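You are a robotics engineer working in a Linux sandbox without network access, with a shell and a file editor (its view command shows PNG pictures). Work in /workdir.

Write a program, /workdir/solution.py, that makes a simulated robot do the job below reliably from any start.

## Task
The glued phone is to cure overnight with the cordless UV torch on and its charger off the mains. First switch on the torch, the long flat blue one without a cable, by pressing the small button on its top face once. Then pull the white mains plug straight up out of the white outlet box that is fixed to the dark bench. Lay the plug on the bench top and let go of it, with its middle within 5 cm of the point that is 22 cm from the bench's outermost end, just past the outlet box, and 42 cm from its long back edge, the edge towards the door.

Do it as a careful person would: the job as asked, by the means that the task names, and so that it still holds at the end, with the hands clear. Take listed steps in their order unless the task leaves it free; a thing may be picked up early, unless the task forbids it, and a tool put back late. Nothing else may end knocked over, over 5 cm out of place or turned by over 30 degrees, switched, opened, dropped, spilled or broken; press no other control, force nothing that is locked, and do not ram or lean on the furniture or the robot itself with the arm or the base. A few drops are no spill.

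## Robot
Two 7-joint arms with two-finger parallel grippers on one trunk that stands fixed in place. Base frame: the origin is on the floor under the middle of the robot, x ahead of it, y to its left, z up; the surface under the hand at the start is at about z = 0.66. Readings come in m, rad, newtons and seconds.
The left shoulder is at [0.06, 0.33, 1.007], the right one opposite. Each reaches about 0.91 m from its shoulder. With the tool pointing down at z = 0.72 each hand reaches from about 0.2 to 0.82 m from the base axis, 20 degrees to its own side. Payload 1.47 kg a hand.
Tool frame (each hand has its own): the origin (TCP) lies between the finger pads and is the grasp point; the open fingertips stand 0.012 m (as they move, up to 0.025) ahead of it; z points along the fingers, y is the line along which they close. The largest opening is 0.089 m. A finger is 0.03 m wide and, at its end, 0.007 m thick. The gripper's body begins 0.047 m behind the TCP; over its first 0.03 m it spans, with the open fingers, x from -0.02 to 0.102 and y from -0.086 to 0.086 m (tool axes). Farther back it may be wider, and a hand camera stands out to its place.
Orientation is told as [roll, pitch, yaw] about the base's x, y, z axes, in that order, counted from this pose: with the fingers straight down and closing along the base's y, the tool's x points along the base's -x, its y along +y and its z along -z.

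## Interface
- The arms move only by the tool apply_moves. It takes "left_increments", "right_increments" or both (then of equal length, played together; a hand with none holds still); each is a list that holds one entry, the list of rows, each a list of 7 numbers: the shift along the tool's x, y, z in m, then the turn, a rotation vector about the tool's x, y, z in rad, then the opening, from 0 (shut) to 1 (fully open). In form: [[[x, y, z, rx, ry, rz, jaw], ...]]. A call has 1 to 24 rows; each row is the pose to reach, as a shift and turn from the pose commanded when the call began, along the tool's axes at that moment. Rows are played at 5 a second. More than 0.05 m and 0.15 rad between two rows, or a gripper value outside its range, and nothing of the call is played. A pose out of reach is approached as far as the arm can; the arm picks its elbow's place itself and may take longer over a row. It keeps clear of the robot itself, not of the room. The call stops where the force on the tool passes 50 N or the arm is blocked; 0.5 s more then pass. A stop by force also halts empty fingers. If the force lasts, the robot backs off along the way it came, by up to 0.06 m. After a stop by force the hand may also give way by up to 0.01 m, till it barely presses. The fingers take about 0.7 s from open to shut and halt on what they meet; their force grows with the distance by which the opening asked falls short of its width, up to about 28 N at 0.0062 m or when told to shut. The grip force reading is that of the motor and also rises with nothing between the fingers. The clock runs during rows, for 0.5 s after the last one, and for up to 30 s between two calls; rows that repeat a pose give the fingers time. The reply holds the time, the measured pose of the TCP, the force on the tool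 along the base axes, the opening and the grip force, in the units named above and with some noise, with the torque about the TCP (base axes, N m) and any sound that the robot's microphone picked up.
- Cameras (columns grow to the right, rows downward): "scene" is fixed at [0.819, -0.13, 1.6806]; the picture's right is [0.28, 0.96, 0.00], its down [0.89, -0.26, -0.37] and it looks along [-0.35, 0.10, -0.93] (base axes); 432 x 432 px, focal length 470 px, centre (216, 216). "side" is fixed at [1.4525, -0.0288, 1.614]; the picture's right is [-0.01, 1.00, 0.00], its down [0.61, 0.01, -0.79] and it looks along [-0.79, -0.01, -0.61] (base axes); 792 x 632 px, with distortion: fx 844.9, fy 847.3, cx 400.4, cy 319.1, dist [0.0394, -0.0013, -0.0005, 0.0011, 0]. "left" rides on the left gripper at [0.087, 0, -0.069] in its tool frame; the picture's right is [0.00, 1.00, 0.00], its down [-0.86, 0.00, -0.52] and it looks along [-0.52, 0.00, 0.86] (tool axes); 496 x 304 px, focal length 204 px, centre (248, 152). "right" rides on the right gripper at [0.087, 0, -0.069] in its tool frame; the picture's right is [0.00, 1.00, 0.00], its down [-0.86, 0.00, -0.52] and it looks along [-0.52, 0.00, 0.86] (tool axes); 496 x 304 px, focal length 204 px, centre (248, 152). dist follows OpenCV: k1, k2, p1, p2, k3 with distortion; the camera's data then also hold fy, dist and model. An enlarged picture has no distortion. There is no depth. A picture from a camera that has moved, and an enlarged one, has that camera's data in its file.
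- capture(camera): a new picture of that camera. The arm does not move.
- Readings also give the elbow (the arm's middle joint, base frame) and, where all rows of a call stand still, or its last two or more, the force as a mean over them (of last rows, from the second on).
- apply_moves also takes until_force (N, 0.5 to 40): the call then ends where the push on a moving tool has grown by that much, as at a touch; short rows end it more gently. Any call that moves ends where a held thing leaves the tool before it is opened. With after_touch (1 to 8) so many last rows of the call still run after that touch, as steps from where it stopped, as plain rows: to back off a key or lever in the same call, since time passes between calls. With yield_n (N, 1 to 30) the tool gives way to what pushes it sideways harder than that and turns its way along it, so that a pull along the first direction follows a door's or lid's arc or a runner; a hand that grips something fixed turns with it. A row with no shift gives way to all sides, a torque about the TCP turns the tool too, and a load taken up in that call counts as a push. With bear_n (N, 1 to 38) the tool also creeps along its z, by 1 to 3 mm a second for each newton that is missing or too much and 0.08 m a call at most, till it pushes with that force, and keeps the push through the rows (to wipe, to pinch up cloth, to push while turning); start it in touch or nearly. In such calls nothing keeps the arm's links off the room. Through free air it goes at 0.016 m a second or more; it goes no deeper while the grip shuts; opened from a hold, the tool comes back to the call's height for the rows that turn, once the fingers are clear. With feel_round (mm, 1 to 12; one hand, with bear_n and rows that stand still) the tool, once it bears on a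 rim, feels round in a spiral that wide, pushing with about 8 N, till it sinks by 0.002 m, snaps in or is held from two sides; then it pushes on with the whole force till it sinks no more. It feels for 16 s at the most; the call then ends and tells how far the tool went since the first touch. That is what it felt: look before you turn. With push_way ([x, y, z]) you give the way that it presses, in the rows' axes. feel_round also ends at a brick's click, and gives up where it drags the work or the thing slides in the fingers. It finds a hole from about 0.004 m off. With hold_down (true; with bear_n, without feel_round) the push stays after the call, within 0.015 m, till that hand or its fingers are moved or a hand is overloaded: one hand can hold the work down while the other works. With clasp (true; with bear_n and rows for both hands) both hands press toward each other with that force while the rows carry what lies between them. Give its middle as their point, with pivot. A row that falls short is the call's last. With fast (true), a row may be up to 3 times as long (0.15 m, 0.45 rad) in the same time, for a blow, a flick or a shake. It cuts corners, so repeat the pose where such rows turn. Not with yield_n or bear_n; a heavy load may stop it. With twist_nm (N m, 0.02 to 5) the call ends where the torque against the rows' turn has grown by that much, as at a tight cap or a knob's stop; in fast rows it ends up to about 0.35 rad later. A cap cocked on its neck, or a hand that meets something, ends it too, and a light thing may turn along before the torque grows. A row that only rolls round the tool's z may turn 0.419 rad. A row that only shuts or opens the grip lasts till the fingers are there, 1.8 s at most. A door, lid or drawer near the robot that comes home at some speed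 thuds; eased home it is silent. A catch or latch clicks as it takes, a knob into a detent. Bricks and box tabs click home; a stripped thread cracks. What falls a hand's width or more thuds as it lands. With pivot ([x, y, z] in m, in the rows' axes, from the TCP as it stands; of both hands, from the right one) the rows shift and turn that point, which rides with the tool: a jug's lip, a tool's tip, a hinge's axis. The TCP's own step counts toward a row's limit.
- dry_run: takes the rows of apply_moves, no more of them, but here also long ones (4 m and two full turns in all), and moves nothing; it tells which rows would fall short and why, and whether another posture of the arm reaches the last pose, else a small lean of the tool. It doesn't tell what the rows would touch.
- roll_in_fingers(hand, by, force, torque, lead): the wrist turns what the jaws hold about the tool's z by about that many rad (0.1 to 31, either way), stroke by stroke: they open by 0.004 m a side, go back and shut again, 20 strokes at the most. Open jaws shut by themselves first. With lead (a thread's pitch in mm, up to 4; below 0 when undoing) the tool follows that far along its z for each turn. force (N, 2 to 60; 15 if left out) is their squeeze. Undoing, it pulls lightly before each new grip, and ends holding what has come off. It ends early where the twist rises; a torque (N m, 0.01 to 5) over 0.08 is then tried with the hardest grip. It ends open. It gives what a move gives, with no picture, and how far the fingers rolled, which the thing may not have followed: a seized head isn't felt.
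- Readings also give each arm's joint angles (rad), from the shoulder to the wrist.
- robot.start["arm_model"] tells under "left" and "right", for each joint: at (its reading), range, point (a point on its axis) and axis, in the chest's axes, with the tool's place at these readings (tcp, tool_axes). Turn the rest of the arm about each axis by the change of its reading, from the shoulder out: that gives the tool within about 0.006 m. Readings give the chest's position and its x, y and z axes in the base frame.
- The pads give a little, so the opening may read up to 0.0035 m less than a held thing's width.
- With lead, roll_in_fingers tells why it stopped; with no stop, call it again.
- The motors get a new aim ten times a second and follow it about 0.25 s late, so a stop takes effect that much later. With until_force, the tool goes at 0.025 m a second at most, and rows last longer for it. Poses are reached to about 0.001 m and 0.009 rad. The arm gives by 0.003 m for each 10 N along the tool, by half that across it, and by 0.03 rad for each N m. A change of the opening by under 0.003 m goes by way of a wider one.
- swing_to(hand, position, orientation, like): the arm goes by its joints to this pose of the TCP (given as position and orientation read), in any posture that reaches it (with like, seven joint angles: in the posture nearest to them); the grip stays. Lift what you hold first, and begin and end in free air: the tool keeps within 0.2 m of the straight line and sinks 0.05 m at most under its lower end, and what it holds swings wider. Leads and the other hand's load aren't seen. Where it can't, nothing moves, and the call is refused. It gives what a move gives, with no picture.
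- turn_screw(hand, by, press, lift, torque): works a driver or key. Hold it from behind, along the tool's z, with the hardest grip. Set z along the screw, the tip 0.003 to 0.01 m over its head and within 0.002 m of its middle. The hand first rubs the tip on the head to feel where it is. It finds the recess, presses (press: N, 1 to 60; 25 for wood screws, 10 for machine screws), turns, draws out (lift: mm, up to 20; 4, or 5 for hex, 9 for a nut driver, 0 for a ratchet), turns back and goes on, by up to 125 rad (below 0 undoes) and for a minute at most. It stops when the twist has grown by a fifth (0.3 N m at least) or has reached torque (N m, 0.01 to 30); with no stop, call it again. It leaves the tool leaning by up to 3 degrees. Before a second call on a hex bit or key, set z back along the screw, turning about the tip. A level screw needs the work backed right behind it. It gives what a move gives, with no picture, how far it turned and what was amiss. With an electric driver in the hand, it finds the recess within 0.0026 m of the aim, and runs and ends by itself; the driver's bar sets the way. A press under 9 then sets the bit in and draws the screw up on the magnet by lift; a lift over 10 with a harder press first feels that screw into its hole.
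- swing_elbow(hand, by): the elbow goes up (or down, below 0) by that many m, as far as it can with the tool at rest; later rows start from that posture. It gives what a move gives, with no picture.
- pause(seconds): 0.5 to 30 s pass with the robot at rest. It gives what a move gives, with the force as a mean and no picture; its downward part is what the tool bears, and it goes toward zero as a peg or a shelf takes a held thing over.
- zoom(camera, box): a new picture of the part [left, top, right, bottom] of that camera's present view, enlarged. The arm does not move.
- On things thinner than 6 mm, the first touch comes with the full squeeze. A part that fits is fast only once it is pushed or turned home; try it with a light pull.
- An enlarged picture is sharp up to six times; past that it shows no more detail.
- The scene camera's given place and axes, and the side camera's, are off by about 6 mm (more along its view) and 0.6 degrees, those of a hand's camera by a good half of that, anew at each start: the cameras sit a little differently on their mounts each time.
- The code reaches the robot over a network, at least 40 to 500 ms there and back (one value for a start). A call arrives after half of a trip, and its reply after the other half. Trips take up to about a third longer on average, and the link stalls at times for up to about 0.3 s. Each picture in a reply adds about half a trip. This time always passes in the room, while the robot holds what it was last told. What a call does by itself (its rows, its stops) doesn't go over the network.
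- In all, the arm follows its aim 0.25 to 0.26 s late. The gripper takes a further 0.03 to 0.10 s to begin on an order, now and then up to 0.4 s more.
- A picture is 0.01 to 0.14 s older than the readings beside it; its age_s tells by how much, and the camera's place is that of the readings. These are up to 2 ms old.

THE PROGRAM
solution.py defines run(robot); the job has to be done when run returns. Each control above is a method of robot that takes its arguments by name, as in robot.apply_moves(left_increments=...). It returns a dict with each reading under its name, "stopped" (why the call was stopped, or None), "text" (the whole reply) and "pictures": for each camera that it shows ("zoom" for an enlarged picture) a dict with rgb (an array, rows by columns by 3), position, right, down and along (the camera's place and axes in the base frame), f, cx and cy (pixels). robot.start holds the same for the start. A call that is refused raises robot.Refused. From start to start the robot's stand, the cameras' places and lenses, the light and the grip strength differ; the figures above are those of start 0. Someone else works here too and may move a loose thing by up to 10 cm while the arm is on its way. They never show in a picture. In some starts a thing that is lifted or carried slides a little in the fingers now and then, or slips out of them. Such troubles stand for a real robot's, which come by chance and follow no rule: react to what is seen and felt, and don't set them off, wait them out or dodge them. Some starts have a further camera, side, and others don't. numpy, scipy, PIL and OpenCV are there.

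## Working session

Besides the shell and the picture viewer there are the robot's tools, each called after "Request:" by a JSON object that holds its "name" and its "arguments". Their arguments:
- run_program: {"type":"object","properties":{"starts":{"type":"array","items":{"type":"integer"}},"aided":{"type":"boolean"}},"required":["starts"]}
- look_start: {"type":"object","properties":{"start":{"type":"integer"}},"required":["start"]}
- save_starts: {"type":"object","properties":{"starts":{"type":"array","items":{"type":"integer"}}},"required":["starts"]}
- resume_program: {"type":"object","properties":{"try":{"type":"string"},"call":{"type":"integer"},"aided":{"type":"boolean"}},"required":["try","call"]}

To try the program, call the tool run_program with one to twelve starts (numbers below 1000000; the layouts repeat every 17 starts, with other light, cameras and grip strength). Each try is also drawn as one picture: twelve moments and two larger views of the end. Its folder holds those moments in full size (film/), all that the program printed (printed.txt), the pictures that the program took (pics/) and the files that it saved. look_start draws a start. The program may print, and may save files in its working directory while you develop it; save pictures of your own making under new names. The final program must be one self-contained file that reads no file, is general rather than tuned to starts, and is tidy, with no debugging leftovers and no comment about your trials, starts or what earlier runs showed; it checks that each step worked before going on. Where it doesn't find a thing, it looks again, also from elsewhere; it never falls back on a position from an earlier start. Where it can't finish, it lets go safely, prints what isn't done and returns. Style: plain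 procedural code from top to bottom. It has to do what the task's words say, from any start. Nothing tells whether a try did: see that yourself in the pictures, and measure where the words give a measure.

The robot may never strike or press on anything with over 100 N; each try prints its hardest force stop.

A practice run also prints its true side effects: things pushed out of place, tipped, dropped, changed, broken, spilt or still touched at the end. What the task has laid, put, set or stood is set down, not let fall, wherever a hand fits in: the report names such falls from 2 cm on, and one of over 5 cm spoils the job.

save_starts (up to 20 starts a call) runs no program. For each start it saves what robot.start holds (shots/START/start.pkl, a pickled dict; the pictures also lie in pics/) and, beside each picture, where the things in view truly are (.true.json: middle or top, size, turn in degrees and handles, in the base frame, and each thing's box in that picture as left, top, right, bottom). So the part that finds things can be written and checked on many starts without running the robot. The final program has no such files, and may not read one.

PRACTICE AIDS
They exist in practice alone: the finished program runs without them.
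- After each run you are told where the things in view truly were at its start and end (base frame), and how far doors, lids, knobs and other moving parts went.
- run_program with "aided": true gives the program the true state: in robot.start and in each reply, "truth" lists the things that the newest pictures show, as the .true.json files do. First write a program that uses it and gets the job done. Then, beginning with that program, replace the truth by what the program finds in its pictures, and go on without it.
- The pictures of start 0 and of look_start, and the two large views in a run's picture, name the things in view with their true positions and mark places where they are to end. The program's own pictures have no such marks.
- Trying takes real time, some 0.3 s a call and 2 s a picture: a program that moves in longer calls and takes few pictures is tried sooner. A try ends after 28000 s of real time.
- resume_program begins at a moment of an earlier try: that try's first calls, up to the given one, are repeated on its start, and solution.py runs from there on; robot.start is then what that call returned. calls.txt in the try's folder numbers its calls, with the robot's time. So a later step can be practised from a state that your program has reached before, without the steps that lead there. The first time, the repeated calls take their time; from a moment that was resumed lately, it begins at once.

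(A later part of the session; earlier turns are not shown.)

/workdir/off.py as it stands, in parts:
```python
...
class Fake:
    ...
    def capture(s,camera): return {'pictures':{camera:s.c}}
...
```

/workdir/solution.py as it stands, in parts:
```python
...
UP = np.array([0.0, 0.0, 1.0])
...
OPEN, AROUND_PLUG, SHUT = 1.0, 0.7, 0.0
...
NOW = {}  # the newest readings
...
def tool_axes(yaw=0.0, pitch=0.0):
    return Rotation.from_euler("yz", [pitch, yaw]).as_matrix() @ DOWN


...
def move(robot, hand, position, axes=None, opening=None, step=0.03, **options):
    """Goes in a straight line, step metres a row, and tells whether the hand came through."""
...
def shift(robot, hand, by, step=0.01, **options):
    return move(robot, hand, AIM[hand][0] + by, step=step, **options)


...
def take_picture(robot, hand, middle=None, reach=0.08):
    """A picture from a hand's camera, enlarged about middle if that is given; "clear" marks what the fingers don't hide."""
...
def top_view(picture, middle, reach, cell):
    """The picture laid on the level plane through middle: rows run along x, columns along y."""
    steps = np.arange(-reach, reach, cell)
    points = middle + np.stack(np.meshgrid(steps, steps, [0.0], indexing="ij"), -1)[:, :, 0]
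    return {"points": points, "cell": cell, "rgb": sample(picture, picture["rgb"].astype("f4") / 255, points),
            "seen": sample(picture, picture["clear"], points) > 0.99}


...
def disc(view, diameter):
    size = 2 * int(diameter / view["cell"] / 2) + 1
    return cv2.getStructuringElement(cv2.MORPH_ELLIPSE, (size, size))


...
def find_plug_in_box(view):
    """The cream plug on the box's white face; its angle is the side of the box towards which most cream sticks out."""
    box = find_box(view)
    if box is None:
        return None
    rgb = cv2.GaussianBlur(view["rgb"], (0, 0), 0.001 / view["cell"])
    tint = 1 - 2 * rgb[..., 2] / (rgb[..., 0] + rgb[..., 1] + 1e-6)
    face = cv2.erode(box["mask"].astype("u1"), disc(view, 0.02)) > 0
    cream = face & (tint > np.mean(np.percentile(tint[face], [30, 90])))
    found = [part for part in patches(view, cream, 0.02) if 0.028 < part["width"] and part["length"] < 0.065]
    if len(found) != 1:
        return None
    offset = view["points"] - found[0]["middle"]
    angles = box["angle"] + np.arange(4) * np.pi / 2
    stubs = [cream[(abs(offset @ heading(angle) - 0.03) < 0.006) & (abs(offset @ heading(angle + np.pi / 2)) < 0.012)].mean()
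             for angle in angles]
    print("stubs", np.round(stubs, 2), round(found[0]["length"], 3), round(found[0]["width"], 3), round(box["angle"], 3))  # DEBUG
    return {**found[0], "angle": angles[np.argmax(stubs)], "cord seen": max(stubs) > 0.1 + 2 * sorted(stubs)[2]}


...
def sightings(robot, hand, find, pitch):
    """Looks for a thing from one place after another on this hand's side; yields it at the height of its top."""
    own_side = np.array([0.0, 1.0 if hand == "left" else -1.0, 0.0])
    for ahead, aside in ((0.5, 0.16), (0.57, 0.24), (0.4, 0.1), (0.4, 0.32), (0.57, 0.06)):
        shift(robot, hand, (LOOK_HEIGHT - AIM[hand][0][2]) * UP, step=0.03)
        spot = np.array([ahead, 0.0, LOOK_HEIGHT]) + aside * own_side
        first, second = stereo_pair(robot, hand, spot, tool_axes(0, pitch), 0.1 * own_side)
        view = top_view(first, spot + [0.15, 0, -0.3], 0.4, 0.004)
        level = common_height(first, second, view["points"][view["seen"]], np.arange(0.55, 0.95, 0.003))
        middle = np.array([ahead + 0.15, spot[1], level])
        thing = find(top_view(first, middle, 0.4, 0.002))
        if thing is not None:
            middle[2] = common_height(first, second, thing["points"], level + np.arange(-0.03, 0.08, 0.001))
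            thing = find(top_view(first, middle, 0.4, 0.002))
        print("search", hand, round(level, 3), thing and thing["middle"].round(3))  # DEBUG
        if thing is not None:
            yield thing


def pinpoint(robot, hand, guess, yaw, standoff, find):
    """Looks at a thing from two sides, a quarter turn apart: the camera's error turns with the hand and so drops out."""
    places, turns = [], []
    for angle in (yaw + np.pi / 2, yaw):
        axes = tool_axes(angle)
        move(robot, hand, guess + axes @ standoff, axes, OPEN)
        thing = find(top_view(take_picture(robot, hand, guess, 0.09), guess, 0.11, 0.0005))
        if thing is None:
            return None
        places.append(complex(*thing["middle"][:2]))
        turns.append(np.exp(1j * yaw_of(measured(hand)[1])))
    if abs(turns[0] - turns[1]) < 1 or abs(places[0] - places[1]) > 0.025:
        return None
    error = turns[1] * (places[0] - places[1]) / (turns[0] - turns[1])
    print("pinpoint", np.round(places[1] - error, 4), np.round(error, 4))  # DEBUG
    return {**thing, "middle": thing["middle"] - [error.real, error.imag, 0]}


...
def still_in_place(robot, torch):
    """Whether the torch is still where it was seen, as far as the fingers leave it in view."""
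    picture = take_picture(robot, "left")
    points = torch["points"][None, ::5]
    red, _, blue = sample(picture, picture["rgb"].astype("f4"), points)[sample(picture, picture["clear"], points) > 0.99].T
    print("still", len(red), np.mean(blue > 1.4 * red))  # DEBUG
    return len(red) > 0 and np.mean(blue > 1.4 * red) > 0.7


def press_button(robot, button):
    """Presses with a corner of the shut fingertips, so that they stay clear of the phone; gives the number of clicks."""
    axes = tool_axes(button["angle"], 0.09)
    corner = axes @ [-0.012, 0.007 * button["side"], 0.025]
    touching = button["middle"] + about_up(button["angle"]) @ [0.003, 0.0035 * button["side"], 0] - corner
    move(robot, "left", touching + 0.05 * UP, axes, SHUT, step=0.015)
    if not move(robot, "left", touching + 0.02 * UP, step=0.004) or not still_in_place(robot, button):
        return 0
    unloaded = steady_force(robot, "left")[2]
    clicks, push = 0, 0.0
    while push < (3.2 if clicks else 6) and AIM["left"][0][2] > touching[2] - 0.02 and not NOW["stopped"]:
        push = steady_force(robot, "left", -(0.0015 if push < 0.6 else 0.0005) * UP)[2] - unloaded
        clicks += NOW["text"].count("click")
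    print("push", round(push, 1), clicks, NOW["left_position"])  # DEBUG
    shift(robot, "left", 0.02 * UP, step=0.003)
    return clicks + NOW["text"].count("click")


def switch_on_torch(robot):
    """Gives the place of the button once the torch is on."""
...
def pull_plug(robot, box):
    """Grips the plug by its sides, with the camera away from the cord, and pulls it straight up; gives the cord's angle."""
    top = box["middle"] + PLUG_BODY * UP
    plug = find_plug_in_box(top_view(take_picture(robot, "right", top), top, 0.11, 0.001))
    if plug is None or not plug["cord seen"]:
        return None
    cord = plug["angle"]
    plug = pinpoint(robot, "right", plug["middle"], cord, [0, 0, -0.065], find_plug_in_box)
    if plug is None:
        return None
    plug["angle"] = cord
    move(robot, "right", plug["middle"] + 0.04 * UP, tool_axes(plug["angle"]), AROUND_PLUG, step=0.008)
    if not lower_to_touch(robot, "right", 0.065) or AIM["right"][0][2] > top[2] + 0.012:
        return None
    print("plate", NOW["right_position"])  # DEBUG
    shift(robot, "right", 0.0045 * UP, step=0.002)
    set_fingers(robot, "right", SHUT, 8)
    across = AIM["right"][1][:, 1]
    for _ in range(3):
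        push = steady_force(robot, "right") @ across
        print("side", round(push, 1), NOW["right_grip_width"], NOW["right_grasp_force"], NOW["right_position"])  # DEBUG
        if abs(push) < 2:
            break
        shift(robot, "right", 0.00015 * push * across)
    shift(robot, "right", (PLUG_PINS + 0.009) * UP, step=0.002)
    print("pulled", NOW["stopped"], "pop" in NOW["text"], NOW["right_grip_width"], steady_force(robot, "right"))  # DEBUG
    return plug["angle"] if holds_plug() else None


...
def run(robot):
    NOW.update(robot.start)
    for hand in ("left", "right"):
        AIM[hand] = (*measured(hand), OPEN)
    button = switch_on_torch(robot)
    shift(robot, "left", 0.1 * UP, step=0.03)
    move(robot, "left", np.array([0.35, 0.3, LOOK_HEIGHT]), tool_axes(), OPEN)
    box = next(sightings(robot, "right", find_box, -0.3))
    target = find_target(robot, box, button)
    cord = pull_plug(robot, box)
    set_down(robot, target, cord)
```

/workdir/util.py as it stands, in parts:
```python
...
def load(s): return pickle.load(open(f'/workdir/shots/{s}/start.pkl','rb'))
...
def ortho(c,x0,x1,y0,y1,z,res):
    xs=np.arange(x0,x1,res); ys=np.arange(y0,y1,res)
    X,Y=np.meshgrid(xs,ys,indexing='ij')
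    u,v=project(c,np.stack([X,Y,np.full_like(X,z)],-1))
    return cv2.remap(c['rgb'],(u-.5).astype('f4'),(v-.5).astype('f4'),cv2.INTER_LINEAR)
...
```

View /workdir/pics/o.png

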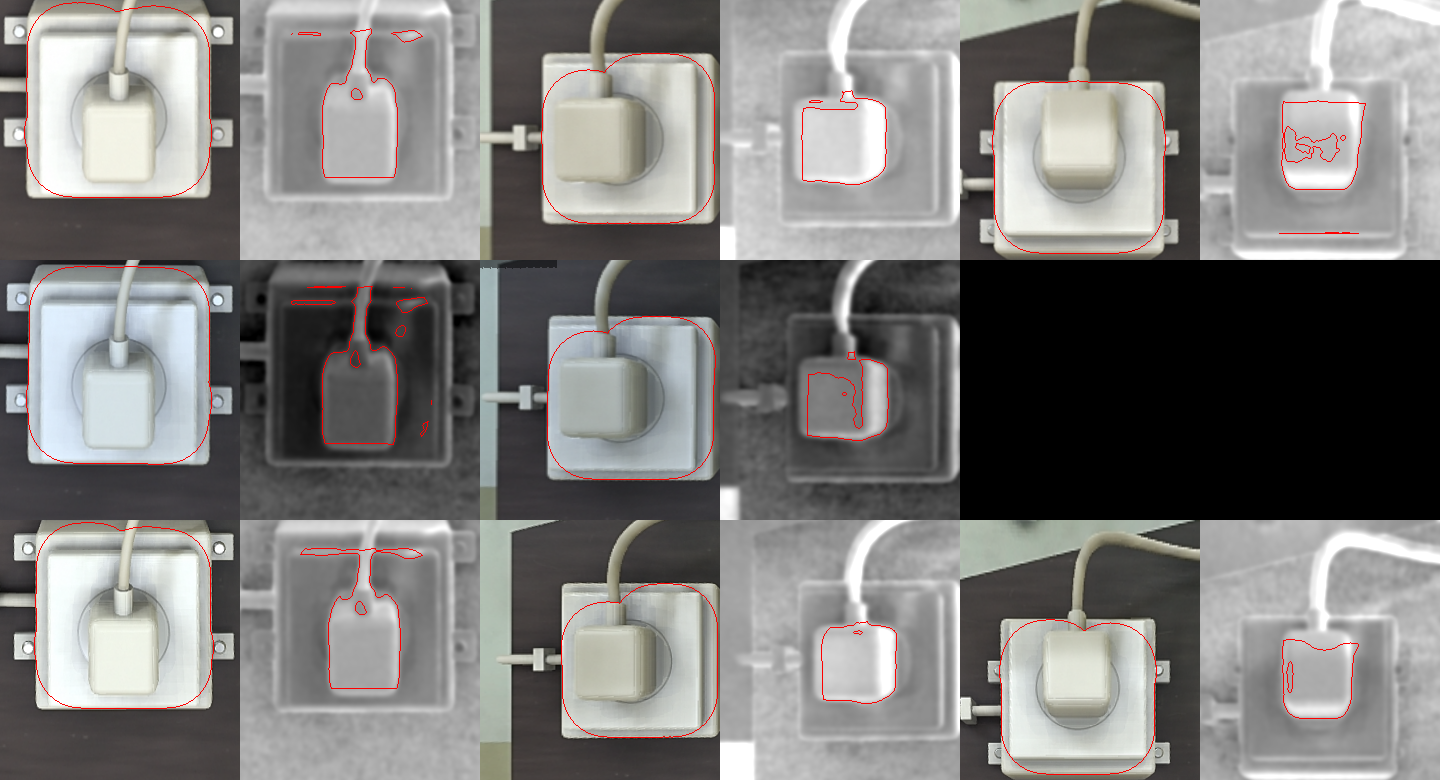

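```bash
cd /workdir && python - <<'E'
s=open('solution.py').read()
def rep(a,b,new):
    global s
    i=s.index(a); j=s.index(b,i); s=s[:i]+new+s[j:]
s=s.replace('''    face = cv2.erode(box["mask"].astype("u1"), disc(view, 0.02)) > 0
    cream = face & (tint > np.mean(np.percentile(tint[face], [30, 90])))
''','''    face = cv2.erode(box["mask"].astype("u1"), disc(view, 0.008)) > 0
    white = np.percentile(tint[face], 25)
    cream = face & (tint > 0.4 * white + 0.6 * cv2.erode(np.where(face, tint, white), disc(view, 0.024)).max())
''')
rep('''    cord = plug["angle"]
''','''    move(robot, "right", plug["middle"] + 0.04''','''    axes = tool_axes(plug["angle"])
    move(robot, "right", plug["middle"] + axes @ [-0.045, 0, -0.11], axes, OPEN)
    first = plug
    plug = find_plug_in_box(top_view(take_picture(robot, "right", plug["middle"]), plug["middle"], 0.11, 0.001))
    print("plug", first["middle"].round(4), plug and plug["middle"].round(4), NOW["right_position"], NOW["right_orientation"])  # DEBUG
    if plug is None:
        return None
    plug["angle"] = first["angle"]
''')
s=s.replace('''    cord = pull_plug(robot, box)
''','''    cord = pull_plug(robot, box)
    if cord is None:
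        return
''')
for tag in ('print("still"','print("search"','print("pinpoint"'):
    s='\n'.join(l for l in s.split('\n') if tag not in l)
open('solution.py','w').write(s)
E
cat > rep.py <<'E'
import sys,glob,re
for d in sorted(glob.glob(f'/workdir/runs/{sys.argv[1]}_start*'),key=lambda d:int(d.split('start')[1])):
    print(d.split('/')[-1]); 
    for l in open(d+'/printed.txt'):
        if len(sys.argv)<3 or re.match(sys.argv[2],l): print('   ',l.rstrip()[:200])
E
```

```text
(no output)
```

Request:
{"name": "run_program", "arguments": {"starts": [1,10,9,12,13,14,15,16]}}

```text
start 1: the program ran to its end; ended at 93 s after 55 calls; force stops 0; side effects: none; picture: runs/013_start1/film.png
truly, at the start (base frame, m): uv torch button middle [0.47, 0.123, 0.786], slid to -0.0 (shut 0.0, open 0.002); charger plug middle [0.705, -0.25, 0.802], turned -90.0 degrees; steel spudger middle [0.448, 0.041, 0.804], turned 121.0 degrees; red backing film middle [0.415, 0.16, 0.77], turned -90.0 degrees; uv curing torch middle [0.485, 0.11, 0.776], turned -79.0 degrees; brown usb-c plug middle [0.445, 0.132, 0.769], turned -76.0 degrees; dirty usb cable middle [0.404, 0.183, 0.771]; rubber band middle [0.554, 0.139, 0.791], turned -101.0 degrees; round opening pick middle [0.395, 0.15, 0.77], turned -90.0 degrees; smartphone middle [0.556, 0.155, 0.791], turned -99.0 degrees; flux tin middle [0.503, 0.254, 0.786], turned -90.0 degrees; gold usb plug middle [0.426, 0.033, 0.78], turned -85.0 degrees; contact eraser middle [0.516, 0.223, 0.773], turned -90.0 degrees; green screwdriver middle [0.447, 0.056, 0.765], turned -83.0 degrees; usb charger middle [0.481, 0.018, 0.781], turned -85.0 degrees; cleaning toothbrush middle [0.535, 0.246, 0.777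], turned -73.0 degrees
truly, at the end (base frame, m): uv torch button middle [0.47, 0.123, 0.786], slid to -0.0 (shut 0.0, open 0.002); charger plug middle [0.621, -0.15, 0.781], turned -29.0 degrees; charger cord middle [0.553, -0.108, 0.775]; dead board middle [0.73, -0.12, 0.761], turned -84.0 degrees; white usb-a plug middle [0.649, -0.012, 0.764], turned -117.0 degrees; donor board middle [0.73, -0.05, 0.761], turned -87.0 degrees; cleaning rag middle [0.598, 0.024, 0.764]; wire offcut middle [0.543, 0.026, 0.762], turned -90.0 degrees; usb charger middle [0.481, 0.018, 0.781], turned -85.0 degrees; wire offcut middle [0.561, 0.062, 0.762], turned -90.0 degrees; wire offcut middle [0.594, 0.075, 0.764], turned -153.0 degrees; white usb plug middle [0.43, -0.008, 0.78], turned -85.0 degrees; phone cell middle [0.74, 0.06, 0.763], turned -94.0 degrees; steel spudger middle [0.448, 0.041, 0.804], turned 121.0 degrees; pull tab middle [0.553, 0.091, 0.767], turned -90.0 degrees; cream usb plug middle [0.428, 0.011, 0.78], turned -85.0 degrees
truly, parts that move: uv torch button slides from 0 (shut) to 2 (open) mm: -0 at the start, -0 to 1.5 on the way, -0 at the end; tweezer leaf turns from 0 (shut) to 10 (open) degrees: -0 at the start, -0 to -0 on the way, -0 at the end
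push 3.3 1 [0.4628, 0.1191, 0.8115]
targets [[0.627, -0.139, 0.76], [0.627, -0.139, 0.76]]
stubs [0.61 0.   0.   0.  ] 0.047 0.038 3.142
stubs [0.  0.2 0.  0. ] 0.044 0.038 1.571
plug [ 0.701  -0.2505  0.819 ] [ 0.7065 -0.25    0.819 ] [0.6559, -0.251, 0.9293] [-0.005, 0.0, 3.136]
plate [0.7066, -0.2502, 0.8198]
side 0.3 0.0358 26.8 [0.7059, -0.2498, 0.8248]
pulled None True 0.0358 [ 0.09  0.18 -0.67]
carried None 0.0358 [0.6265, -0.1395, 0.851] [0.002, -0.002, -2.387]
down True 0.0358 [0.627, -0.1391, 0.8045]

start 10: the program ran to its end; ended at 102 s after 65 calls; force stops 0; side effects: none; picture: runs/013_start10/film.png
truly, at the start (base frame, m): uv torch button middle [0.47, 0.123, 0.786], slid to -0.0 (shut 0.0, open 0.002); charger plug middle [0.705, -0.25, 0.802], turned -90.0 degrees; flex strip middle [0.367, -0.051, 0.76], turned -90.0 degrees; steel spudger middle [0.448, 0.041, 0.804], turned 121.0 degrees; white usb plug middle [0.43, -0.008, 0.78], turned -85.0 degrees; charger cord middle [0.596, -0.117, 0.78]; black usb cable middle [0.357, -0.11, 0.73]; cream usb plug middle [0.428, 0.011, 0.78], turned -85.0 degrees; gold usb plug middle [0.426, 0.033, 0.78], turned -85.0 degrees; glue tube middle [0.342, 0.038, 0.775], turned -93.0 degrees; round opening pick middle [0.395, 0.15, 0.77], turned -90.0 degrees; charging port board middle [0.342, -0.018, 0.76], turned -90.0 degrees; red backing film middle [0.415, 0.16, 0.77], turned -90.0 degrees; usb charger middle [0.481, 0.018, 0.781], turned -85.0 degrees; blue bit holder middle [0.396, 0.061, 0.763], turned -71.0 degrees; uv curing torch middle [0.485, 0.11, 0.776], turned -79.0 degrees
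truly, at the end (base frame, m): uv torch button middle [0.47, 0.123, 0.786], slid to -0.0 (shut 0.0, open 0.002); charger plug middle [0.63, -0.146, 0.781], turned -28.0 degrees; charger cord middle [0.558, -0.108, 0.776]; dead board middle [0.73, -0.12, 0.761], turned -84.0 degrees; white usb-a plug middle [0.649, -0.012, 0.764], turned -117.0 degrees; donor board middle [0.73, -0.05, 0.761], turned -87.0 degrees; cleaning rag middle [0.598, 0.024, 0.764]; wire offcut middle [0.543, 0.026, 0.762], turned -90.0 degrees; usb charger middle [0.481, 0.018, 0.781], turned -85.0 degrees; wire offcut middle [0.594, 0.075, 0.764], turned -153.0 degrees; wire offcut middle [0.561, 0.062, 0.762], turned -90.0 degrees; phone cell middle [0.74, 0.06, 0.763], turned -94.0 degrees; white usb plug middle [0.43, -0.008, 0.78], turned -85.0 degrees; steel spudger middle [0.448, 0.041, 0.804], turned 121.0 degrees; pull tab middle [0.553, 0.091, 0.767], turned -90.0 degrees; cream usb plug middle [0.428, 0.011, 0.78], turned -85.0 degrees
truly, parts that move: uv torch button slides from 0 (shut) to 2 (open) mm: -0 at the start, -0 to 1.5 on the way, -0 at the end; tweezer leaf turns from 0 (shut) to 10 (open) degrees: -0 at the start, -0 to -0 on the way, -0 at the end
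push 4.9 1 [0.4624, 0.1194, 0.8115]
targets [[0.636, -0.137, 0.759], [0.636, -0.136, 0.759]]
stubs [0.56 0.   0.07 0.22] 0.049 0.039 3.142
stubs [0.   0.14 0.   0.06] 0.045 0.038 1.571
plug [ 0.708 -0.25   0.813] [ 0.705  -0.2485  0.813 ] [0.6633, -0.249, 0.9224] [0.0, 0.002, 3.14]
plate [0.7053, -0.2482, 0.8197]
side 3.0 0.036 21.6 [0.7051, -0.2501, 0.8249]
side 1.8 0.036 21.9 [0.7052, -0.2501, 0.8249]
pulled None True 0.036 [ 0.03  0.05 -0.7 ]
carried None 0.036 [0.6366, -0.1361, 0.8534] [0.002, -0.002, -2.39]
down True 0.036 [0.636, -0.1366, 0.8079]

start 9: the program ran to its end; ended at 131 s after 76 calls; force stops 0; side effects: none; picture: runs/013_start9/film.png
truly, at the start (base frame, m): uv torch button middle [0.52, 0.173, 0.786], slid to -0.0 (shut 0.0, open 0.002); charger plug middle [0.755, -0.2, 0.802], turned -90.0 degrees; steel spudger middle [0.498, 0.091, 0.804], turned 121.0 degrees; gold usb plug middle [0.476, 0.083, 0.78], turned -85.0 degrees; round opening pick middle [0.445, 0.2, 0.77], turned -90.0 degrees; cream usb plug middle [0.478, 0.061, 0.78], turned -85.0 degrees; glue tube middle [0.392, 0.088, 0.775], turned -93.0 degrees; red backing film middle [0.465, 0.21, 0.77], turned -90.0 degrees; uv curing torch middle [0.535, 0.16, 0.776], turned -79.0 degrees; brown usb-c plug middle [0.495, 0.182, 0.769], turned -76.0 degrees; blue bit holder middle [0.446, 0.111, 0.763], turned -71.0 degrees; black usb-c plug middle [0.411, 0.112, 0.763], turned -86.0 degrees; green screwdriver middle [0.497, 0.106, 0.765], turned -83.0 degrees; dirty usb cable middle [0.454, 0.233, 0.771]; white usb plug middle [0.48, 0.042, 0.78], turned -85.0 degrees; cable tag middle [0.395, 0.105, 0.762], turned -90.0 degrees
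truly, at the end (base frame, m): uv torch button middle [0.52, 0.173, 0.786], slid to -0.0 (shut 0.0, open 0.002); charger plug middle [0.665, -0.098, 0.781], turned -30.0 degrees; charger cord middle [0.598, -0.057, 0.774]; dead board middle [0.78, -0.07, 0.761], turned -84.0 degrees; white usb-a plug middle [0.699, 0.038, 0.764], turned -117.0 degrees; donor board middle [0.78, 0.0, 0.761], turned -87.0 degrees; cleaning rag middle [0.648, 0.074, 0.764]; wire offcut middle [0.593, 0.076, 0.762], turned -90.0 degrees; usb charger middle [0.531, 0.068, 0.781], turned -85.0 degrees; wire offcut middle [0.611, 0.112, 0.762], turned -90.0 degrees; wire offcut middle [0.644, 0.125, 0.764], turned -153.0 degrees; white usb plug middle [0.48, 0.042, 0.78], turned -85.0 degrees; phone cell middle [0.79, 0.11, 0.763], turned -94.0 degrees; steel spudger middle [0.498, 0.091, 0.804], turned 121.0 degrees; pull tab middle [0.603, 0.141, 0.767], turned -90.0 degrees; cream usb plug middle [0.478, 0.061, 0.78], turned -85.0 degrees
truly, parts that move: uv torch button slides from 0 (shut) to 2 (open) mm: -0 at the start, -0 to 1.5 on the way, -0 at the end; tweezer leaf turns from 0 (shut) to 10 (open) degrees: -0 at the start, -0 to -0 on the way, -0 at the end
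push 4.7 1 [0.5132, 0.1687, 0.8114]
targets [[0.674, -0.083, 0.764], [0.674, -0.083, 0.764]]
stubs [0.65 0.   0.   0.  ] 0.045 0.038 3.142
stubs [0.   0.16 0.   0.  ] 0.044 0.038 1.571
plug [ 0.753  -0.1945  0.821 ] [ 0.7555 -0.205   0.821 ] [0.7077, -0.1946, 0.9323] [-0.002, -0.002, 3.138]
plate [0.7554, -0.2047, 0.8198]
side -5.2 0.0362 27.4 [0.7554, -0.2004, 0.8253]
side -3.7 0.0362 27.0 [0.7554, -0.2003, 0.8253]
side -2.8 0.0362 27.7 [0.7555, -0.2003, 0.8253]
pulled None True 0.0362 [-0.33  0.43 -0.69]
carried None 0.0362 [0.6732, -0.083, 0.851] [0.005, -0.002, -2.393]
down True 0.0362 [0.6739, -0.0837, 0.8049]

start 12: the program ran to its end; ended at 105 s after 66 calls; force stops 0; side effects: none; picture: runs/013_start12/film.png
truly, at the start (base frame, m): uv torch button middle [0.47, 0.123, 0.786], slid to -0.0 (shut 0.0, open 0.002); charger plug middle [0.705, -0.25, 0.802], turned -90.0 degrees; steel spudger middle [0.448, 0.041, 0.804], turned 121.0 degrees; uv curing torch middle [0.485, 0.11, 0.776], turned -79.0 degrees; brown usb-c plug middle [0.445, 0.132, 0.769], turned -76.0 degrees; red backing film middle [0.415, 0.16, 0.77], turned -90.0 degrees; round opening pick middle [0.395, 0.15, 0.77], turned -90.0 degrees; rubber band middle [0.554, 0.139, 0.791], turned -101.0 degrees; dirty usb cable middle [0.404, 0.183, 0.771]; smartphone middle [0.556, 0.155, 0.791], turned -99.0 degrees; gold usb plug middle [0.426, 0.033, 0.78], turned -85.0 degrees; green screwdriver middle [0.447, 0.056, 0.765], turned -83.0 degrees; flux tin middle [0.503, 0.254, 0.786], turned -90.0 degrees; usb charger middle [0.481, 0.018, 0.781], turned -85.0 degrees; contact eraser middle [0.516, 0.223, 0.773], turned -90.0 degrees; blue bit holder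 middle [0.396, 0.061, 0.763], turned -71.0 degrees
truly, at the end (base frame, m): uv torch button middle [0.47, 0.123, 0.786], slid to -0.0 (shut 0.0, open 0.002); charger plug middle [0.621, -0.15, 0.781], turned -30.0 degrees; charger cord middle [0.552, -0.108, 0.775]; dead board middle [0.73, -0.12, 0.761], turned -84.0 degrees; white usb-a plug middle [0.649, -0.012, 0.764], turned -117.0 degrees; donor board middle [0.73, -0.05, 0.761], turned -87.0 degrees; cleaning rag middle [0.598, 0.024, 0.764]; wire offcut middle [0.543, 0.026, 0.762], turned -90.0 degrees; usb charger middle [0.481, 0.018, 0.781], turned -85.0 degrees; wire offcut middle [0.561, 0.062, 0.762], turned -90.0 degrees; wire offcut middle [0.594, 0.075, 0.764], turned -153.0 degrees; white usb plug middle [0.43, -0.008, 0.78], turned -85.0 degrees; phone cell middle [0.74, 0.06, 0.763], turned -94.0 degrees; steel spudger middle [0.448, 0.041, 0.804], turned 121.0 degrees; pull tab middle [0.553, 0.091, 0.767], turned -90.0 degrees; cream usb plug middle [0.428, 0.011, 0.78], turned -85.0 degrees
truly, parts that move: uv torch button slides from 0 (shut) to 2 (open) mm: -0 at the start, -0 to 1.5 on the way, -0 at the end; tweezer leaf turns from 0 (shut) to 10 (open) degrees: -0 at the start, -0 to -0 on the way, -0 at the end
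push 3.5 1 [0.4641, 0.1204, 0.8116]
targets [[0.627, -0.138, 0.754], [0.626, -0.138, 0.754]]
stubs [0.54 0.   0.12 0.  ] 0.051 0.037 3.142
stubs [0.   0.11 0.   0.  ] 0.043 0.039 1.571
plug [ 0.702 -0.249  0.812] [ 0.706 -0.251  0.812] [0.6563, -0.2491, 0.9216] [0.0, -0.002, -3.14]
plate [0.7061, -0.2517, 0.8198]
side -2.6 0.036 25.4 [0.7057, -0.2502, 0.8242]
side -0.7 0.036 25.6 [0.7058, -0.2502, 0.8242]
pulled None True 0.036 [-0.05  0.08 -0.63]
carried None 0.036 [0.6261, -0.1368, 0.8515] [0.003, 0.001, -2.396]
down True 0.036 [0.6273, -0.1375, 0.8037]

start 13: the program ran to its end; ended at 99 s after 61 calls; force stops 0; side effects: none; picture: runs/013_start13/film.png
truly, at the start (base frame, m): uv torch button middle [0.47, 0.173, 0.786], slid to -0.0 (shut 0.0, open 0.002); charger plug middle [0.705, -0.2, 0.802], turned -90.0 degrees; steel spudger middle [0.448, 0.091, 0.804], turned 121.0 degrees; rubber band middle [0.554, 0.189, 0.791], turned -101.0 degrees; smartphone middle [0.556, 0.205, 0.791], turned -99.0 degrees; uv curing torch middle [0.485, 0.16, 0.776], turned -79.0 degrees; brown usb-c plug middle [0.445, 0.182, 0.769], turned -76.0 degrees; red backing film middle [0.415, 0.21, 0.77], turned -90.0 degrees; round opening pick middle [0.395, 0.2, 0.77], turned -90.0 degrees; dirty usb cable middle [0.404, 0.233, 0.771]; rubber block middle [0.548, 0.228, 0.778], turned -100.0 degrees; gold usb plug middle [0.426, 0.083, 0.78], turned -85.0 degrees; usb charger middle [0.481, 0.068, 0.781], turned -85.0 degrees; flux tin middle [0.503, 0.304, 0.786], turned -90.0 degrees; contact eraser middle [0.516, 0.273, 0.773], turned -90.0 degrees; cream usb plug middle [0.428, 0.061, 0.78], turned -85.0 degrees
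truly, at the end (base frame, m): uv torch button middle [0.47, 0.171, 0.786], slid to -0.0 (shut 0.0, open 0.002); charger plug middle [0.62, -0.093, 0.781], turned -27.0 degrees; charger cord middle [0.553, -0.057, 0.775]; dead board middle [0.73, -0.07, 0.761], turned -84.0 degrees; white usb-a plug middle [0.649, 0.038, 0.764], turned -117.0 degrees; donor board middle [0.73, 0.0, 0.761], turned -87.0 degrees; cleaning rag middle [0.598, 0.074, 0.764]; wire offcut middle [0.543, 0.076, 0.762], turned -90.0 degrees; usb charger middle [0.481, 0.068, 0.781], turned -85.0 degrees; wire offcut middle [0.561, 0.112, 0.762], turned -90.0 degrees; wire offcut middle [0.594, 0.125, 0.764], turned -153.0 degrees; white usb plug middle [0.43, 0.042, 0.78], turned -85.0 degrees; phone cell middle [0.74, 0.11, 0.763], turned -94.0 degrees; steel spudger middle [0.448, 0.091, 0.804], turned 121.0 degrees; pull tab middle [0.553, 0.141, 0.767], turned -90.0 degrees; cream usb plug middle [0.428, 0.061, 0.78], turned -85.0 degrees
truly, parts that move: uv torch button slides from 0 (shut) to 2 (open) mm: -0 at the start, -0 to 1.5 on the way, -0 at the end
push 4.1 1 [0.4628, 0.169, 0.8115]
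targets [[0.625, -0.085, 0.762], [0.625, -0.085, 0.762]]
stubs [0.6 0.  0.  0. ] 0.048 0.038 3.142
stubs [0.   0.17 0.   0.  ] 0.044 0.039 1.571
plug [ 0.7015 -0.1975  0.821 ] [ 0.707  -0.2005  0.821 ] [0.6562, -0.1973, 0.9308] [0.0, -0.002, 3.138]
plate [0.707, -0.2001, 0.8197]
side -0.0 0.036 27.6 [0.7069, -0.2002, 0.8247]
pulled None True 0.036 [ 0.08  0.24 -0.62]
carried None 0.036 [0.6244, -0.0864, 0.853] [0.002, 0.0, -2.391]
down True 0.036 [0.625, -0.0852, 0.8078]

start 14: the program ran to its end; ended at 143 s after 91 calls; force stops 0; side effects: none; picture: runs/013_start14/film.png
truly, at the start (base frame, m): uv torch button middle [0.47, 0.123, 0.786], slid to -0.0 (shut 0.0, open 0.002); charger plug middle [0.705, -0.25, 0.802], turned -90.0 degrees; steel spudger middle [0.448, 0.041, 0.804], turned 121.0 degrees; gold usb plug middle [0.426, 0.033, 0.78], turned -85.0 degrees; cream usb plug middle [0.428, 0.011, 0.78], turned -85.0 degrees; glue tube middle [0.342, 0.038, 0.775], turned -93.0 degrees; white usb plug middle [0.43, -0.008, 0.78], turned -85.0 degrees; blue bit holder middle [0.396, 0.061, 0.763], turned -71.0 degrees; black usb-c plug middle [0.361, 0.062, 0.763], turned -86.0 degrees; green screwdriver middle [0.447, 0.056, 0.765], turned -83.0 degrees; round opening pick middle [0.395, 0.15, 0.77], turned -90.0 degrees; usb charger middle [0.481, 0.018, 0.781], turned -85.0 degrees; uv curing torch middle [0.485, 0.11, 0.776], turned -79.0 degrees; cable tag middle [0.345, 0.055, 0.762], turned -90.0 degrees; brown usb-c plug middle [0.445, 0.132, 0.769], turned -76.0 degrees; red backing film middle [0.415, 0.16, 0.77], turned -90.0 degrees
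truly, at the end (base frame, m): uv torch button middle [0.47, 0.122, 0.786], slid to -0.0 (shut 0.0, open 0.002); charger plug middle [0.622, -0.142, 0.781], turned -27.0 degrees; charger cord middle [0.553, -0.107, 0.775]; dead board middle [0.73, -0.12, 0.761], turned -84.0 degrees; white usb-a plug middle [0.649, -0.012, 0.764], turned -117.0 degrees; donor board middle [0.73, -0.05, 0.761], turned -87.0 degrees; cleaning rag middle [0.598, 0.024, 0.764]; wire offcut middle [0.543, 0.026, 0.762], turned -90.0 degrees; usb charger middle [0.481, 0.018, 0.781], turned -85.0 degrees; wire offcut middle [0.561, 0.062, 0.762], turned -90.0 degrees; wire offcut middle [0.594, 0.075, 0.764], turned -153.0 degrees; white usb plug middle [0.43, -0.008, 0.78], turned -85.0 degrees; phone cell middle [0.74, 0.06, 0.763], turned -94.0 degrees; steel spudger middle [0.448, 0.041, 0.804], turned 121.0 degrees; pull tab middle [0.553, 0.091, 0.767], turned -90.0 degrees; cream usb plug middle [0.428, 0.011, 0.78], turned -85.0 degrees
truly, parts that move: uv torch button slides from 0 (shut) to 2 (open) mm: -0 at the start, -0 to 1.5 on the way, -0 at the end
push 7.6 0 [0.4627, 0.1203, 0.8113]
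push 3.4 1 [0.4619, 0.1177, 0.8116]
targets [[0.625, -0.135, 0.763], [0.626, -0.135, 0.763]]
stubs [0.56 0.   0.   0.  ] 0.047 0.038 3.142
stubs [0.   0.08 0.   0.  ] 0.043 0.038 1.571
plug [ 0.706  -0.2475  0.818 ] [ 0.704 -0.253  0.818] [0.6616, -0.247, 0.9283] [-0.004, 0.0, -3.142]
plate [0.7042, -0.2533, 0.8197]
side -3.3 0.0359 27.5 [0.704, -0.2501, 0.8249]
side -3.1 0.0359 27.4 [0.704, -0.2501, 0.8249]
side -3.3 0.0359 27.5 [0.704, -0.2501, 0.8249]
pulled None True 0.0359 [-0.2   0.35 -0.68]
carried None 0.0359 [0.6255, -0.1345, 0.8515] [-0.002, 0.0, -2.395]
down True 0.0359 [0.6268, -0.1344, 0.8046]

start 15: the program ran to its end; ended at 110 s after 69 calls; force stops 0; side effects: none; picture: runs/013_start15/film.png
truly, at the start (base frame, m): uv torch button middle [0.47, 0.173, 0.786], slid to -0.0 (shut 0.0, open 0.002); charger plug middle [0.705, -0.2, 0.802], turned -90.0 degrees; steel spudger middle [0.448, 0.091, 0.804], turned 121.0 degrees; gold usb plug middle [0.426, 0.083, 0.78], turned -85.0 degrees; usb charger middle [0.481, 0.068, 0.781], turned -85.0 degrees; uv curing torch middle [0.485, 0.16, 0.776], turned -79.0 degrees; cream usb plug middle [0.428, 0.061, 0.78], turned -85.0 degrees; white usb plug middle [0.43, 0.042, 0.78], turned -85.0 degrees; green screwdriver middle [0.447, 0.106, 0.765], turned -83.0 degrees; brown usb-c plug middle [0.445, 0.182, 0.769], turned -76.0 degrees; rubber band middle [0.554, 0.189, 0.791], turned -101.0 degrees; blue bit holder middle [0.396, 0.111, 0.763], turned -71.0 degrees; smartphone middle [0.556, 0.205, 0.791], turned -99.0 degrees; red backing film middle [0.415, 0.21, 0.77], turned -90.0 degrees; round opening pick middle [0.395, 0.2, 0.77], turned -90.0 degrees; foil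 scrap middle [0.417, 0.07, 0.761], turned -90.0 degrees
truly, at the end (base frame, m): uv torch button middle [0.47, 0.173, 0.786], slid to -0.0 (shut 0.0, open 0.002); charger plug middle [0.625, -0.104, 0.781], turned -32.0 degrees; charger cord middle [0.554, -0.059, 0.775]; dead board middle [0.73, -0.07, 0.761], turned -84.0 degrees; white usb-a plug middle [0.649, 0.038, 0.764], turned -117.0 degrees; donor board middle [0.73, 0.0, 0.761], turned -87.0 degrees; cleaning rag middle [0.598, 0.074, 0.764]; wire offcut middle [0.543, 0.076, 0.762], turned -90.0 degrees; usb charger middle [0.481, 0.068, 0.781], turned -85.0 degrees; wire offcut middle [0.561, 0.112, 0.762], turned -90.0 degrees; wire offcut middle [0.594, 0.125, 0.764], turned -153.0 degrees; phone cell middle [0.74, 0.11, 0.763], turned -94.0 degrees; white usb plug middle [0.43, 0.042, 0.78], turned -85.0 degrees; steel spudger middle [0.448, 0.091, 0.804], turned 121.0 degrees; pull tab middle [0.553, 0.141, 0.767], turned -90.0 degrees; cream usb plug middle [0.428, 0.061, 0.78], turned -85.0 degrees
truly, parts that move: uv torch button slides from 0 (shut) to 2 (open) mm: -0 at the start, -0 to 1.5 on the way, -0 at the end
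push 3.9 1 [0.4624, 0.1688, 0.8116]
targets [[0.631, -0.093, 0.761], [0.63, -0.093, 0.761]]
stubs [0.67 0.   0.   0.  ] 0.048 0.039 3.142
stubs [0.   0.15 0.   0.  ] 0.046 0.038 1.571
plug [ 0.7085 -0.204   0.814 ] [ 0.703  -0.1965  0.814 ] [0.6637, -0.2036, 0.9242] [0.0, -0.002, 3.14]
plate [0.7029, -0.1963, 0.8198]
side 4.4 0.0357 27.0 [0.703, -0.1998, 0.8246]
side 4.3 0.0357 26.4 [0.703, -0.1998, 0.8246]
side 3.5 0.0357 27.0 [0.703, -0.1998, 0.8246]
pulled None True 0.0357 [-0.06  0.24 -0.42]
carried None 0.0357 [0.6301, -0.0924, 0.8505] [0.003, -0.002, -2.391]
down True 0.0357 [0.6305, -0.0927, 0.8049]

start 16: the program ran to its end; ended at 109 s after 67 calls; force stops 0; side effects: none; picture: runs/013_start16/film.png
truly, at the start (base frame, m): uv torch button middle [0.47, 0.173, 0.786], slid to -0.0 (shut 0.0, open 0.002); charger plug middle [0.705, -0.2, 0.802], turned -90.0 degrees; steel spudger middle [0.448, 0.091, 0.804], turned 121.0 degrees; gold usb plug middle [0.426, 0.083, 0.78], turned -85.0 degrees; glue tube middle [0.342, 0.088, 0.775], turned -93.0 degrees; cream usb plug middle [0.428, 0.061, 0.78], turned -85.0 degrees; round opening pick middle [0.395, 0.2, 0.77], turned -90.0 degrees; black usb-c plug middle [0.361, 0.112, 0.763], turned -86.0 degrees; blue bit holder middle [0.396, 0.111, 0.763], turned -71.0 degrees; cable tag middle [0.345, 0.105, 0.762], turned -90.0 degrees; white usb plug middle [0.43, 0.042, 0.78], turned -85.0 degrees; red backing film middle [0.415, 0.21, 0.77], turned -90.0 degrees; green screwdriver middle [0.447, 0.106, 0.765], turned -83.0 degrees; brown usb-c plug middle [0.445, 0.182, 0.769], turned -76.0 degrees; uv curing torch middle [0.485, 0.16, 0.776], turned -79.0 degrees;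 dirty usb cable middle [0.404, 0.233, 0.771]
truly, at the end (base frame, m): uv torch button middle [0.47, 0.173, 0.786], slid to -0.0 (shut 0.0, open 0.002); charger plug middle [0.626, -0.097, 0.781], turned -28.0 degrees; charger cord middle [0.555, -0.058, 0.775]; dead board middle [0.73, -0.07, 0.761], turned -84.0 degrees; white usb-a plug middle [0.649, 0.038, 0.764], turned -117.0 degrees; donor board middle [0.73, 0.0, 0.761], turned -87.0 degrees; cleaning rag middle [0.598, 0.074, 0.764]; wire offcut middle [0.543, 0.076, 0.762], turned -90.0 degrees; usb charger middle [0.481, 0.068, 0.781], turned -85.0 degrees; wire offcut middle [0.561, 0.112, 0.762], turned -90.0 degrees; wire offcut middle [0.594, 0.125, 0.764], turned -153.0 degrees; phone cell middle [0.74, 0.11, 0.763], turned -94.0 degrees; white usb plug middle [0.43, 0.042, 0.78], turned -85.0 degrees; steel spudger middle [0.448, 0.091, 0.804], turned 121.0 degrees; pull tab middle [0.553, 0.141, 0.767], turned -90.0 degrees; cream usb plug middle [0.428, 0.061, 0.78], turned -85.0 degrees
truly, parts that move: uv torch button slides from 0 (shut) to 2 (open) mm: -0 at the start, -0 to 1.5 on the way, -0 at the end
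push 4.4 1 [0.463, 0.1703, 0.8115]
targets [[0.63, -0.088, 0.758], [0.629, -0.089, 0.758]]
stubs [0.57 0.   0.   0.  ] 0.047 0.038 3.142
stubs [0.   0.17 0.   0.  ] 0.044 0.039 1.571
plug [ 0.704  -0.1985  0.815 ] [ 0.7065 -0.2005  0.815 ] [0.6592, -0.1986, 0.9253] [0.0, 0.002, 3.141]
plate [0.707, -0.2002, 0.8197]
side -0.1 0.0359 27.1 [0.7069, -0.2, 0.8241]
pulled None True 0.0359 [ 0.14  0.2  -0.79]
carried None 0.0359 [0.6286, -0.0895, 0.8523] [0.004, 0.002, -2.395]
down True 0.0359 [0.6295, -0.0887, 0.8035]
```

```bash
cd /workdir && cp solution.py v1.py && sed -n 1,45p runs/013_start14/calls.txt | tr '\n' ';'; python - <<'E'
s=open('v1.py').read()
s=s.replace('''        clicks += NOW["text"].count("click")
''','''        clicks += NOW["text"].count("click")
        if push>0.4 or clicks:
            txt=[l for l in NOW["text"].split("\\n") if not l.startswith(("left_","right_","chest","time"))]
            tr=robot.capture(camera="scene")["truth"]+robot.capture(camera="left")["truth"]
            print(round(push,1),NOW["left_position"],NOW["left_orientation"],NOW["left_mean force"],txt,[(t["centre"],t["now"]) for t in tr if t["name"]=="uv torch button"][:1])
''')
s=s[:s.index('    shift(robot, "left", 0.1 * UP')]
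open('solution.py','w').write(s)
E
```

```text
1 1.0 s apply_moves;2 3.2 s apply_moves;3 3.3 s capture;4 4.7 s apply_moves;5 4.8 s capture;6 9.7 s apply_moves;7 9.7 s capture;8 9.8 s zoom;9 13.6 s apply_moves;10 13.7 s capture;11 13.8 s zoom;12 15.6 s apply_moves;13 17.8 s apply_moves;14 17.8 s capture;15 19.5 s apply_moves;16 21.0 s apply_moves;17 22.6 s apply_moves;18 24.2 s apply_moves;19 25.8 s apply_moves;20 27.3 s apply_moves;21 28.9 s apply_moves;22 30.9 s apply_moves;23 33.1 s apply_moves;24 35.9 s apply_moves;25 36.0 s capture;26 37.4 s apply_moves;27 37.5 s capture;28 42.2 s apply_moves;29 42.3 s capture;30 42.4 s zoom;31 46.5 s apply_moves;32 46.6 s capture;33 46.7 s zoom;34 48.9 s apply_moves;35 51.1 s apply_moves;36 51.2 s capture;37 52.8 s apply_moves;38 54.4 s apply_moves;39 56.0 s apply_moves;40 57.6 s apply_moves;41 59.2 s apply_moves;42 60.7 s apply_moves;43 62.3 s apply_moves;44 63.9 s apply_moves;45 65.5 s apply_moves;
```

Request:
{"name": "run_program", "arguments": {"starts": [14], "aided": true}}

```text
start 14: the program ran to its end; ended at 28 s after 28 calls; force stops 0; side effects: none; picture: runs/014_start14/film.png
truly, at the start (base frame, m): uv torch button middle [0.47, 0.123, 0.786], slid to -0.0 (shut 0.0, open 0.002); charger plug middle [0.705, -0.25, 0.802], turned -90.0 degrees; steel spudger middle [0.448, 0.041, 0.804], turned 121.0 degrees; gold usb plug middle [0.426, 0.033, 0.78], turned -85.0 degrees; cream usb plug middle [0.428, 0.011, 0.78], turned -85.0 degrees; glue tube middle [0.342, 0.038, 0.775], turned -93.0 degrees; white usb plug middle [0.43, -0.008, 0.78], turned -85.0 degrees; blue bit holder middle [0.396, 0.061, 0.763], turned -71.0 degrees; black usb-c plug middle [0.361, 0.062,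 0.763], turned -86.0 degrees; green screwdriver middle [0.447, 0.056, 0.765], turned -83.0 degrees; round opening pick middle [0.395, 0.15, 0.77], turned -90.0 degrees; usb charger middle [0.481, 0.018, 0.781], turned -85.0 degrees; uv curing torch middle [0.485, 0.11, 0.776], turned -79.0 degrees; cable tag middle [0.345, 0.055, 0.762], turned -90.0 degrees; brown usb-c plug middle [0.445, 0.132, 0.769], turned -76.0 degrees; red backing film middle [0.415, 0.16, 0.77], turned -90.0 degrees
truly, at the end (base frame, m): uv torch button middle [0.47, 0.123, 0.786], slid to -0.0 (shut 0.0, open 0.002); charger plug middle [0.705, -0.25, 0.802], turned -90.0 degrees; uv curing torch middle [0.485, 0.11, 0.776], turned -79.0 degrees; brown usb-c plug middle [0.445, 0.132, 0.769], turned -76.0 degrees; steel spudger middle [0.448, 0.041, 0.804], turned 121.0 degrees; red backing film middle [0.415, 0.16, 0.77], turned -90.0 degrees; round opening pick middle [0.395, 0.15, 0.77], turned -90.0 degrees; green screwdriver middle [0.447, 0.056, 0.765], turned -83.0 degrees; rubber band middle [0.554, 0.139, 0.791], turned -101.0 degrees; dirty usb cable middle [0.404, 0.183, 0.771]; gold usb plug middle [0.426, 0.033, 0.78], turned -85.0 degrees; smartphone middle [0.556, 0.155, 0.791], turned -99.0 degrees; blue bit holder middle [0.396, 0.061, 0.763], turned -71.0 degrees; pull tab middle [0.553, 0.091, 0.767], turned -90.0 degrees; usb charger middle [0.481, 0.018, 0.781], turned -85.0 degrees; rubber foot middle [0.432, 0.022, 0.763], turned -90.0 degrees
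truly, parts that move: uv torch button slides from 0 (shut) to 2 (open) mm: -0 at the start, -0 to 1.5 on the way, -0 at the end
1.8 [0.4626, 0.1203, 0.8121] [0.0, 0.089, 0.093] [-0.01, 0.2, 1.83] ["left joints allow a turn about the tool's z of: [0.349, -6.283]", 'heard: click'] [([0.47, 0.123, 0.785], 0.0011)]
1.5 [0.4626, 0.1203, 0.8121] [0.0, 0.089, 0.093] [0.42, -0.17, 1.49] ["left joints allow a turn about the tool's z of: [0.349, -6.283]"] [([0.47, 0.123, 0.785], 0.0011)]
2.2 [0.4626, 0.1203, 0.8118] [0.0, 0.089, 0.093] [-0.14, 0.11, 2.19] ["left joints allow a turn about the tool's z of: [0.349, -6.283]"] [([0.47, 0.123, 0.785], 0.0014)]
3.8 [0.4625, 0.1202, 0.8116] [0.0, 0.086, 0.094] [0.04, 0.92, 3.83] ["left joints allow a turn about the tool's z of: [0.349, -6.283]"] [([0.47, 0.123, 0.785], 0.0015)]
push 3.8 1 [0.4625, 0.1202, 0.8116]
```

```bash
cd /workdir && cat > solution.py <<'E'
def run(robot):
    s=robot.start
    print(s['left_position'],s['left_force'],[l for l in s['text'].split('\n') if 'heard' in l])
E
```

```text
(no output)
```

Request:
{"name": "resume_program", "arguments": {"try": "013_start14", "call": 13}}

```text
start 14: the program ran to its end; ended at 18 s after 0 calls; force stops 0; side effects: torch key is still touched; picture: runs/015_start14/film.png
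truly, at the start (base frame, m): uv torch button middle [0.47, 0.123, 0.786], slid to -0.0 (shut 0.0, open 0.002); charger plug middle [0.705, -0.25, 0.802], turned -90.0 degrees; steel spudger middle [0.448, 0.041, 0.804], turned 121.0 degrees; gold usb plug middle [0.426, 0.033, 0.78], turned -85.0 degrees; cream usb plug middle [0.428, 0.011, 0.78], turned -85.0 degrees; glue tube middle [0.342, 0.038, 0.775], turned -93.0 degrees; white usb plug middle [0.43, -0.008, 0.78], turned -85.0 degrees; blue bit holder middle [0.396, 0.061, 0.763], turned -71.0 degrees; black usb-c plug middle [0.361, 0.062, 0.763], turned -86.0 degrees; green screwdriver middle [0.447, 0.056, 0.765], turned -83.0 degrees; round opening pick middle [0.395, 0.15, 0.77], turned -90.0 degrees; usb charger middle [0.481, 0.018, 0.781], turned -85.0 degrees; uv curing torch middle [0.485, 0.11, 0.776], turned -79.0 degrees; cable tag middle [0.345, 0.055, 0.762], turned -90.0 degrees; brown usb-c plug middle [0.445, 0.132, 0.769], turned -76.0 degrees; red backing film middle [0.415, 0.16, 0.77], turned -90.0 degrees
truly, at the end (base frame, m): uv torch button middle [0.47, 0.123, 0.785], slid to 0.0009 (shut 0.0, open 0.002); charger plug middle [0.705, -0.25, 0.802], turned -90.0 degrees; uv curing torch middle [0.485, 0.11, 0.776], turned -79.0 degrees; brown usb-c plug middle [0.445, 0.132, 0.769], turned -76.0 degrees; red backing film middle [0.415, 0.16, 0.77], turned -90.0 degrees; steel spudger middle [0.448, 0.041, 0.804], turned 121.0 degrees; round opening pick middle [0.395, 0.15, 0.77], turned -90.0 degrees; green screwdriver middle [0.447, 0.056, 0.765], turned -83.0 degrees; rubber band middle [0.554, 0.139, 0.791], turned -101.0 degrees; dirty usb cable middle [0.404,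 0.183, 0.771]; gold usb plug middle [0.426, 0.033, 0.78], turned -85.0 degrees; smartphone middle [0.556, 0.155, 0.791], turned -99.0 degrees; blue bit holder middle [0.396, 0.061, 0.763], turned -71.0 degrees; pull tab middle [0.553, 0.091, 0.767], turned -90.0 degrees; usb charger middle [0.481, 0.018, 0.781], turned -85.0 degrees; cream usb plug middle [0.428, 0.011, 0.78], turned -85.0 degrees
truly, parts that move: uv torch button slides from 0 (shut) to 2 (open) mm: -0 at the start, -0 to 0.9 on the way, 0.9 at the end
[0.4622, 0.1204, 0.8123] [-0.8, 0.2, 1.6] ['heard: click']
```

```bash
cd /workdir && cp v1.py solution.py && cat > t8.py <<'E'
from util import *
from scipy import ndimage
off={0:(0,0),3:(0,0),6:(0,0),9:(0,0)}
for s in (1,4,7,10,12,14): off[s]=(-.05,-.05)
for s in (2,5,8,11,13,15,16): off[s]=(-.05,0)
R=[]
for s in range(17):
    c=load(s)['pictures']['scene']; ox,oy=off[s]
    im=ortho(c,1.0+ox,1.2+ox,-0.28+oy,-0.1+oy,0.76,0.001).astype('f4').mean(2)
    p=np.median(im,1); g=np.gradient(ndimage.gaussian_filter1d(p,1.5)); g[p<5]=0
    im2=ortho(c,0.85+ox,1.0+ox,-0.4+oy,-0.2+oy,0.76,0.001).astype('f4').mean(2)
    q=np.median(im2,0); h=np.gradient(ndimage.gaussian_filter1d(q,1.5))
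    R.append((1.0+g.argmax()*0.001,-0.4+h.argmin()*0.001,g.max()))
print(np.round(R,3).tolist()); print(np.median(R,0))
E
python t8.py
```

```text
[[1.0, -0.4, 0.0], [1.0, -0.4, 0.0], [1.0, -0.309, 0.0], [1.0, -0.4, 0.0], [1.069, -0.303, 0.57], [1.003, -0.304, 0.343], [1.0, -0.4, 0.0], [1.0, -0.4, 0.0], [1.107, -0.312, 17.399], [1.0, -0.4, 0.0], [1.0, -0.4, 0.0], [1.0, -0.319, 0.0], [1.012, -0.313, 0.324], [1.0, -0.4, 0.0], [1.093, -0.302, 18.565], [1.003, -0.315, 0.0], [1.094, -0.307, 21.174]]
[ 1.    -0.319  0.   ]
```

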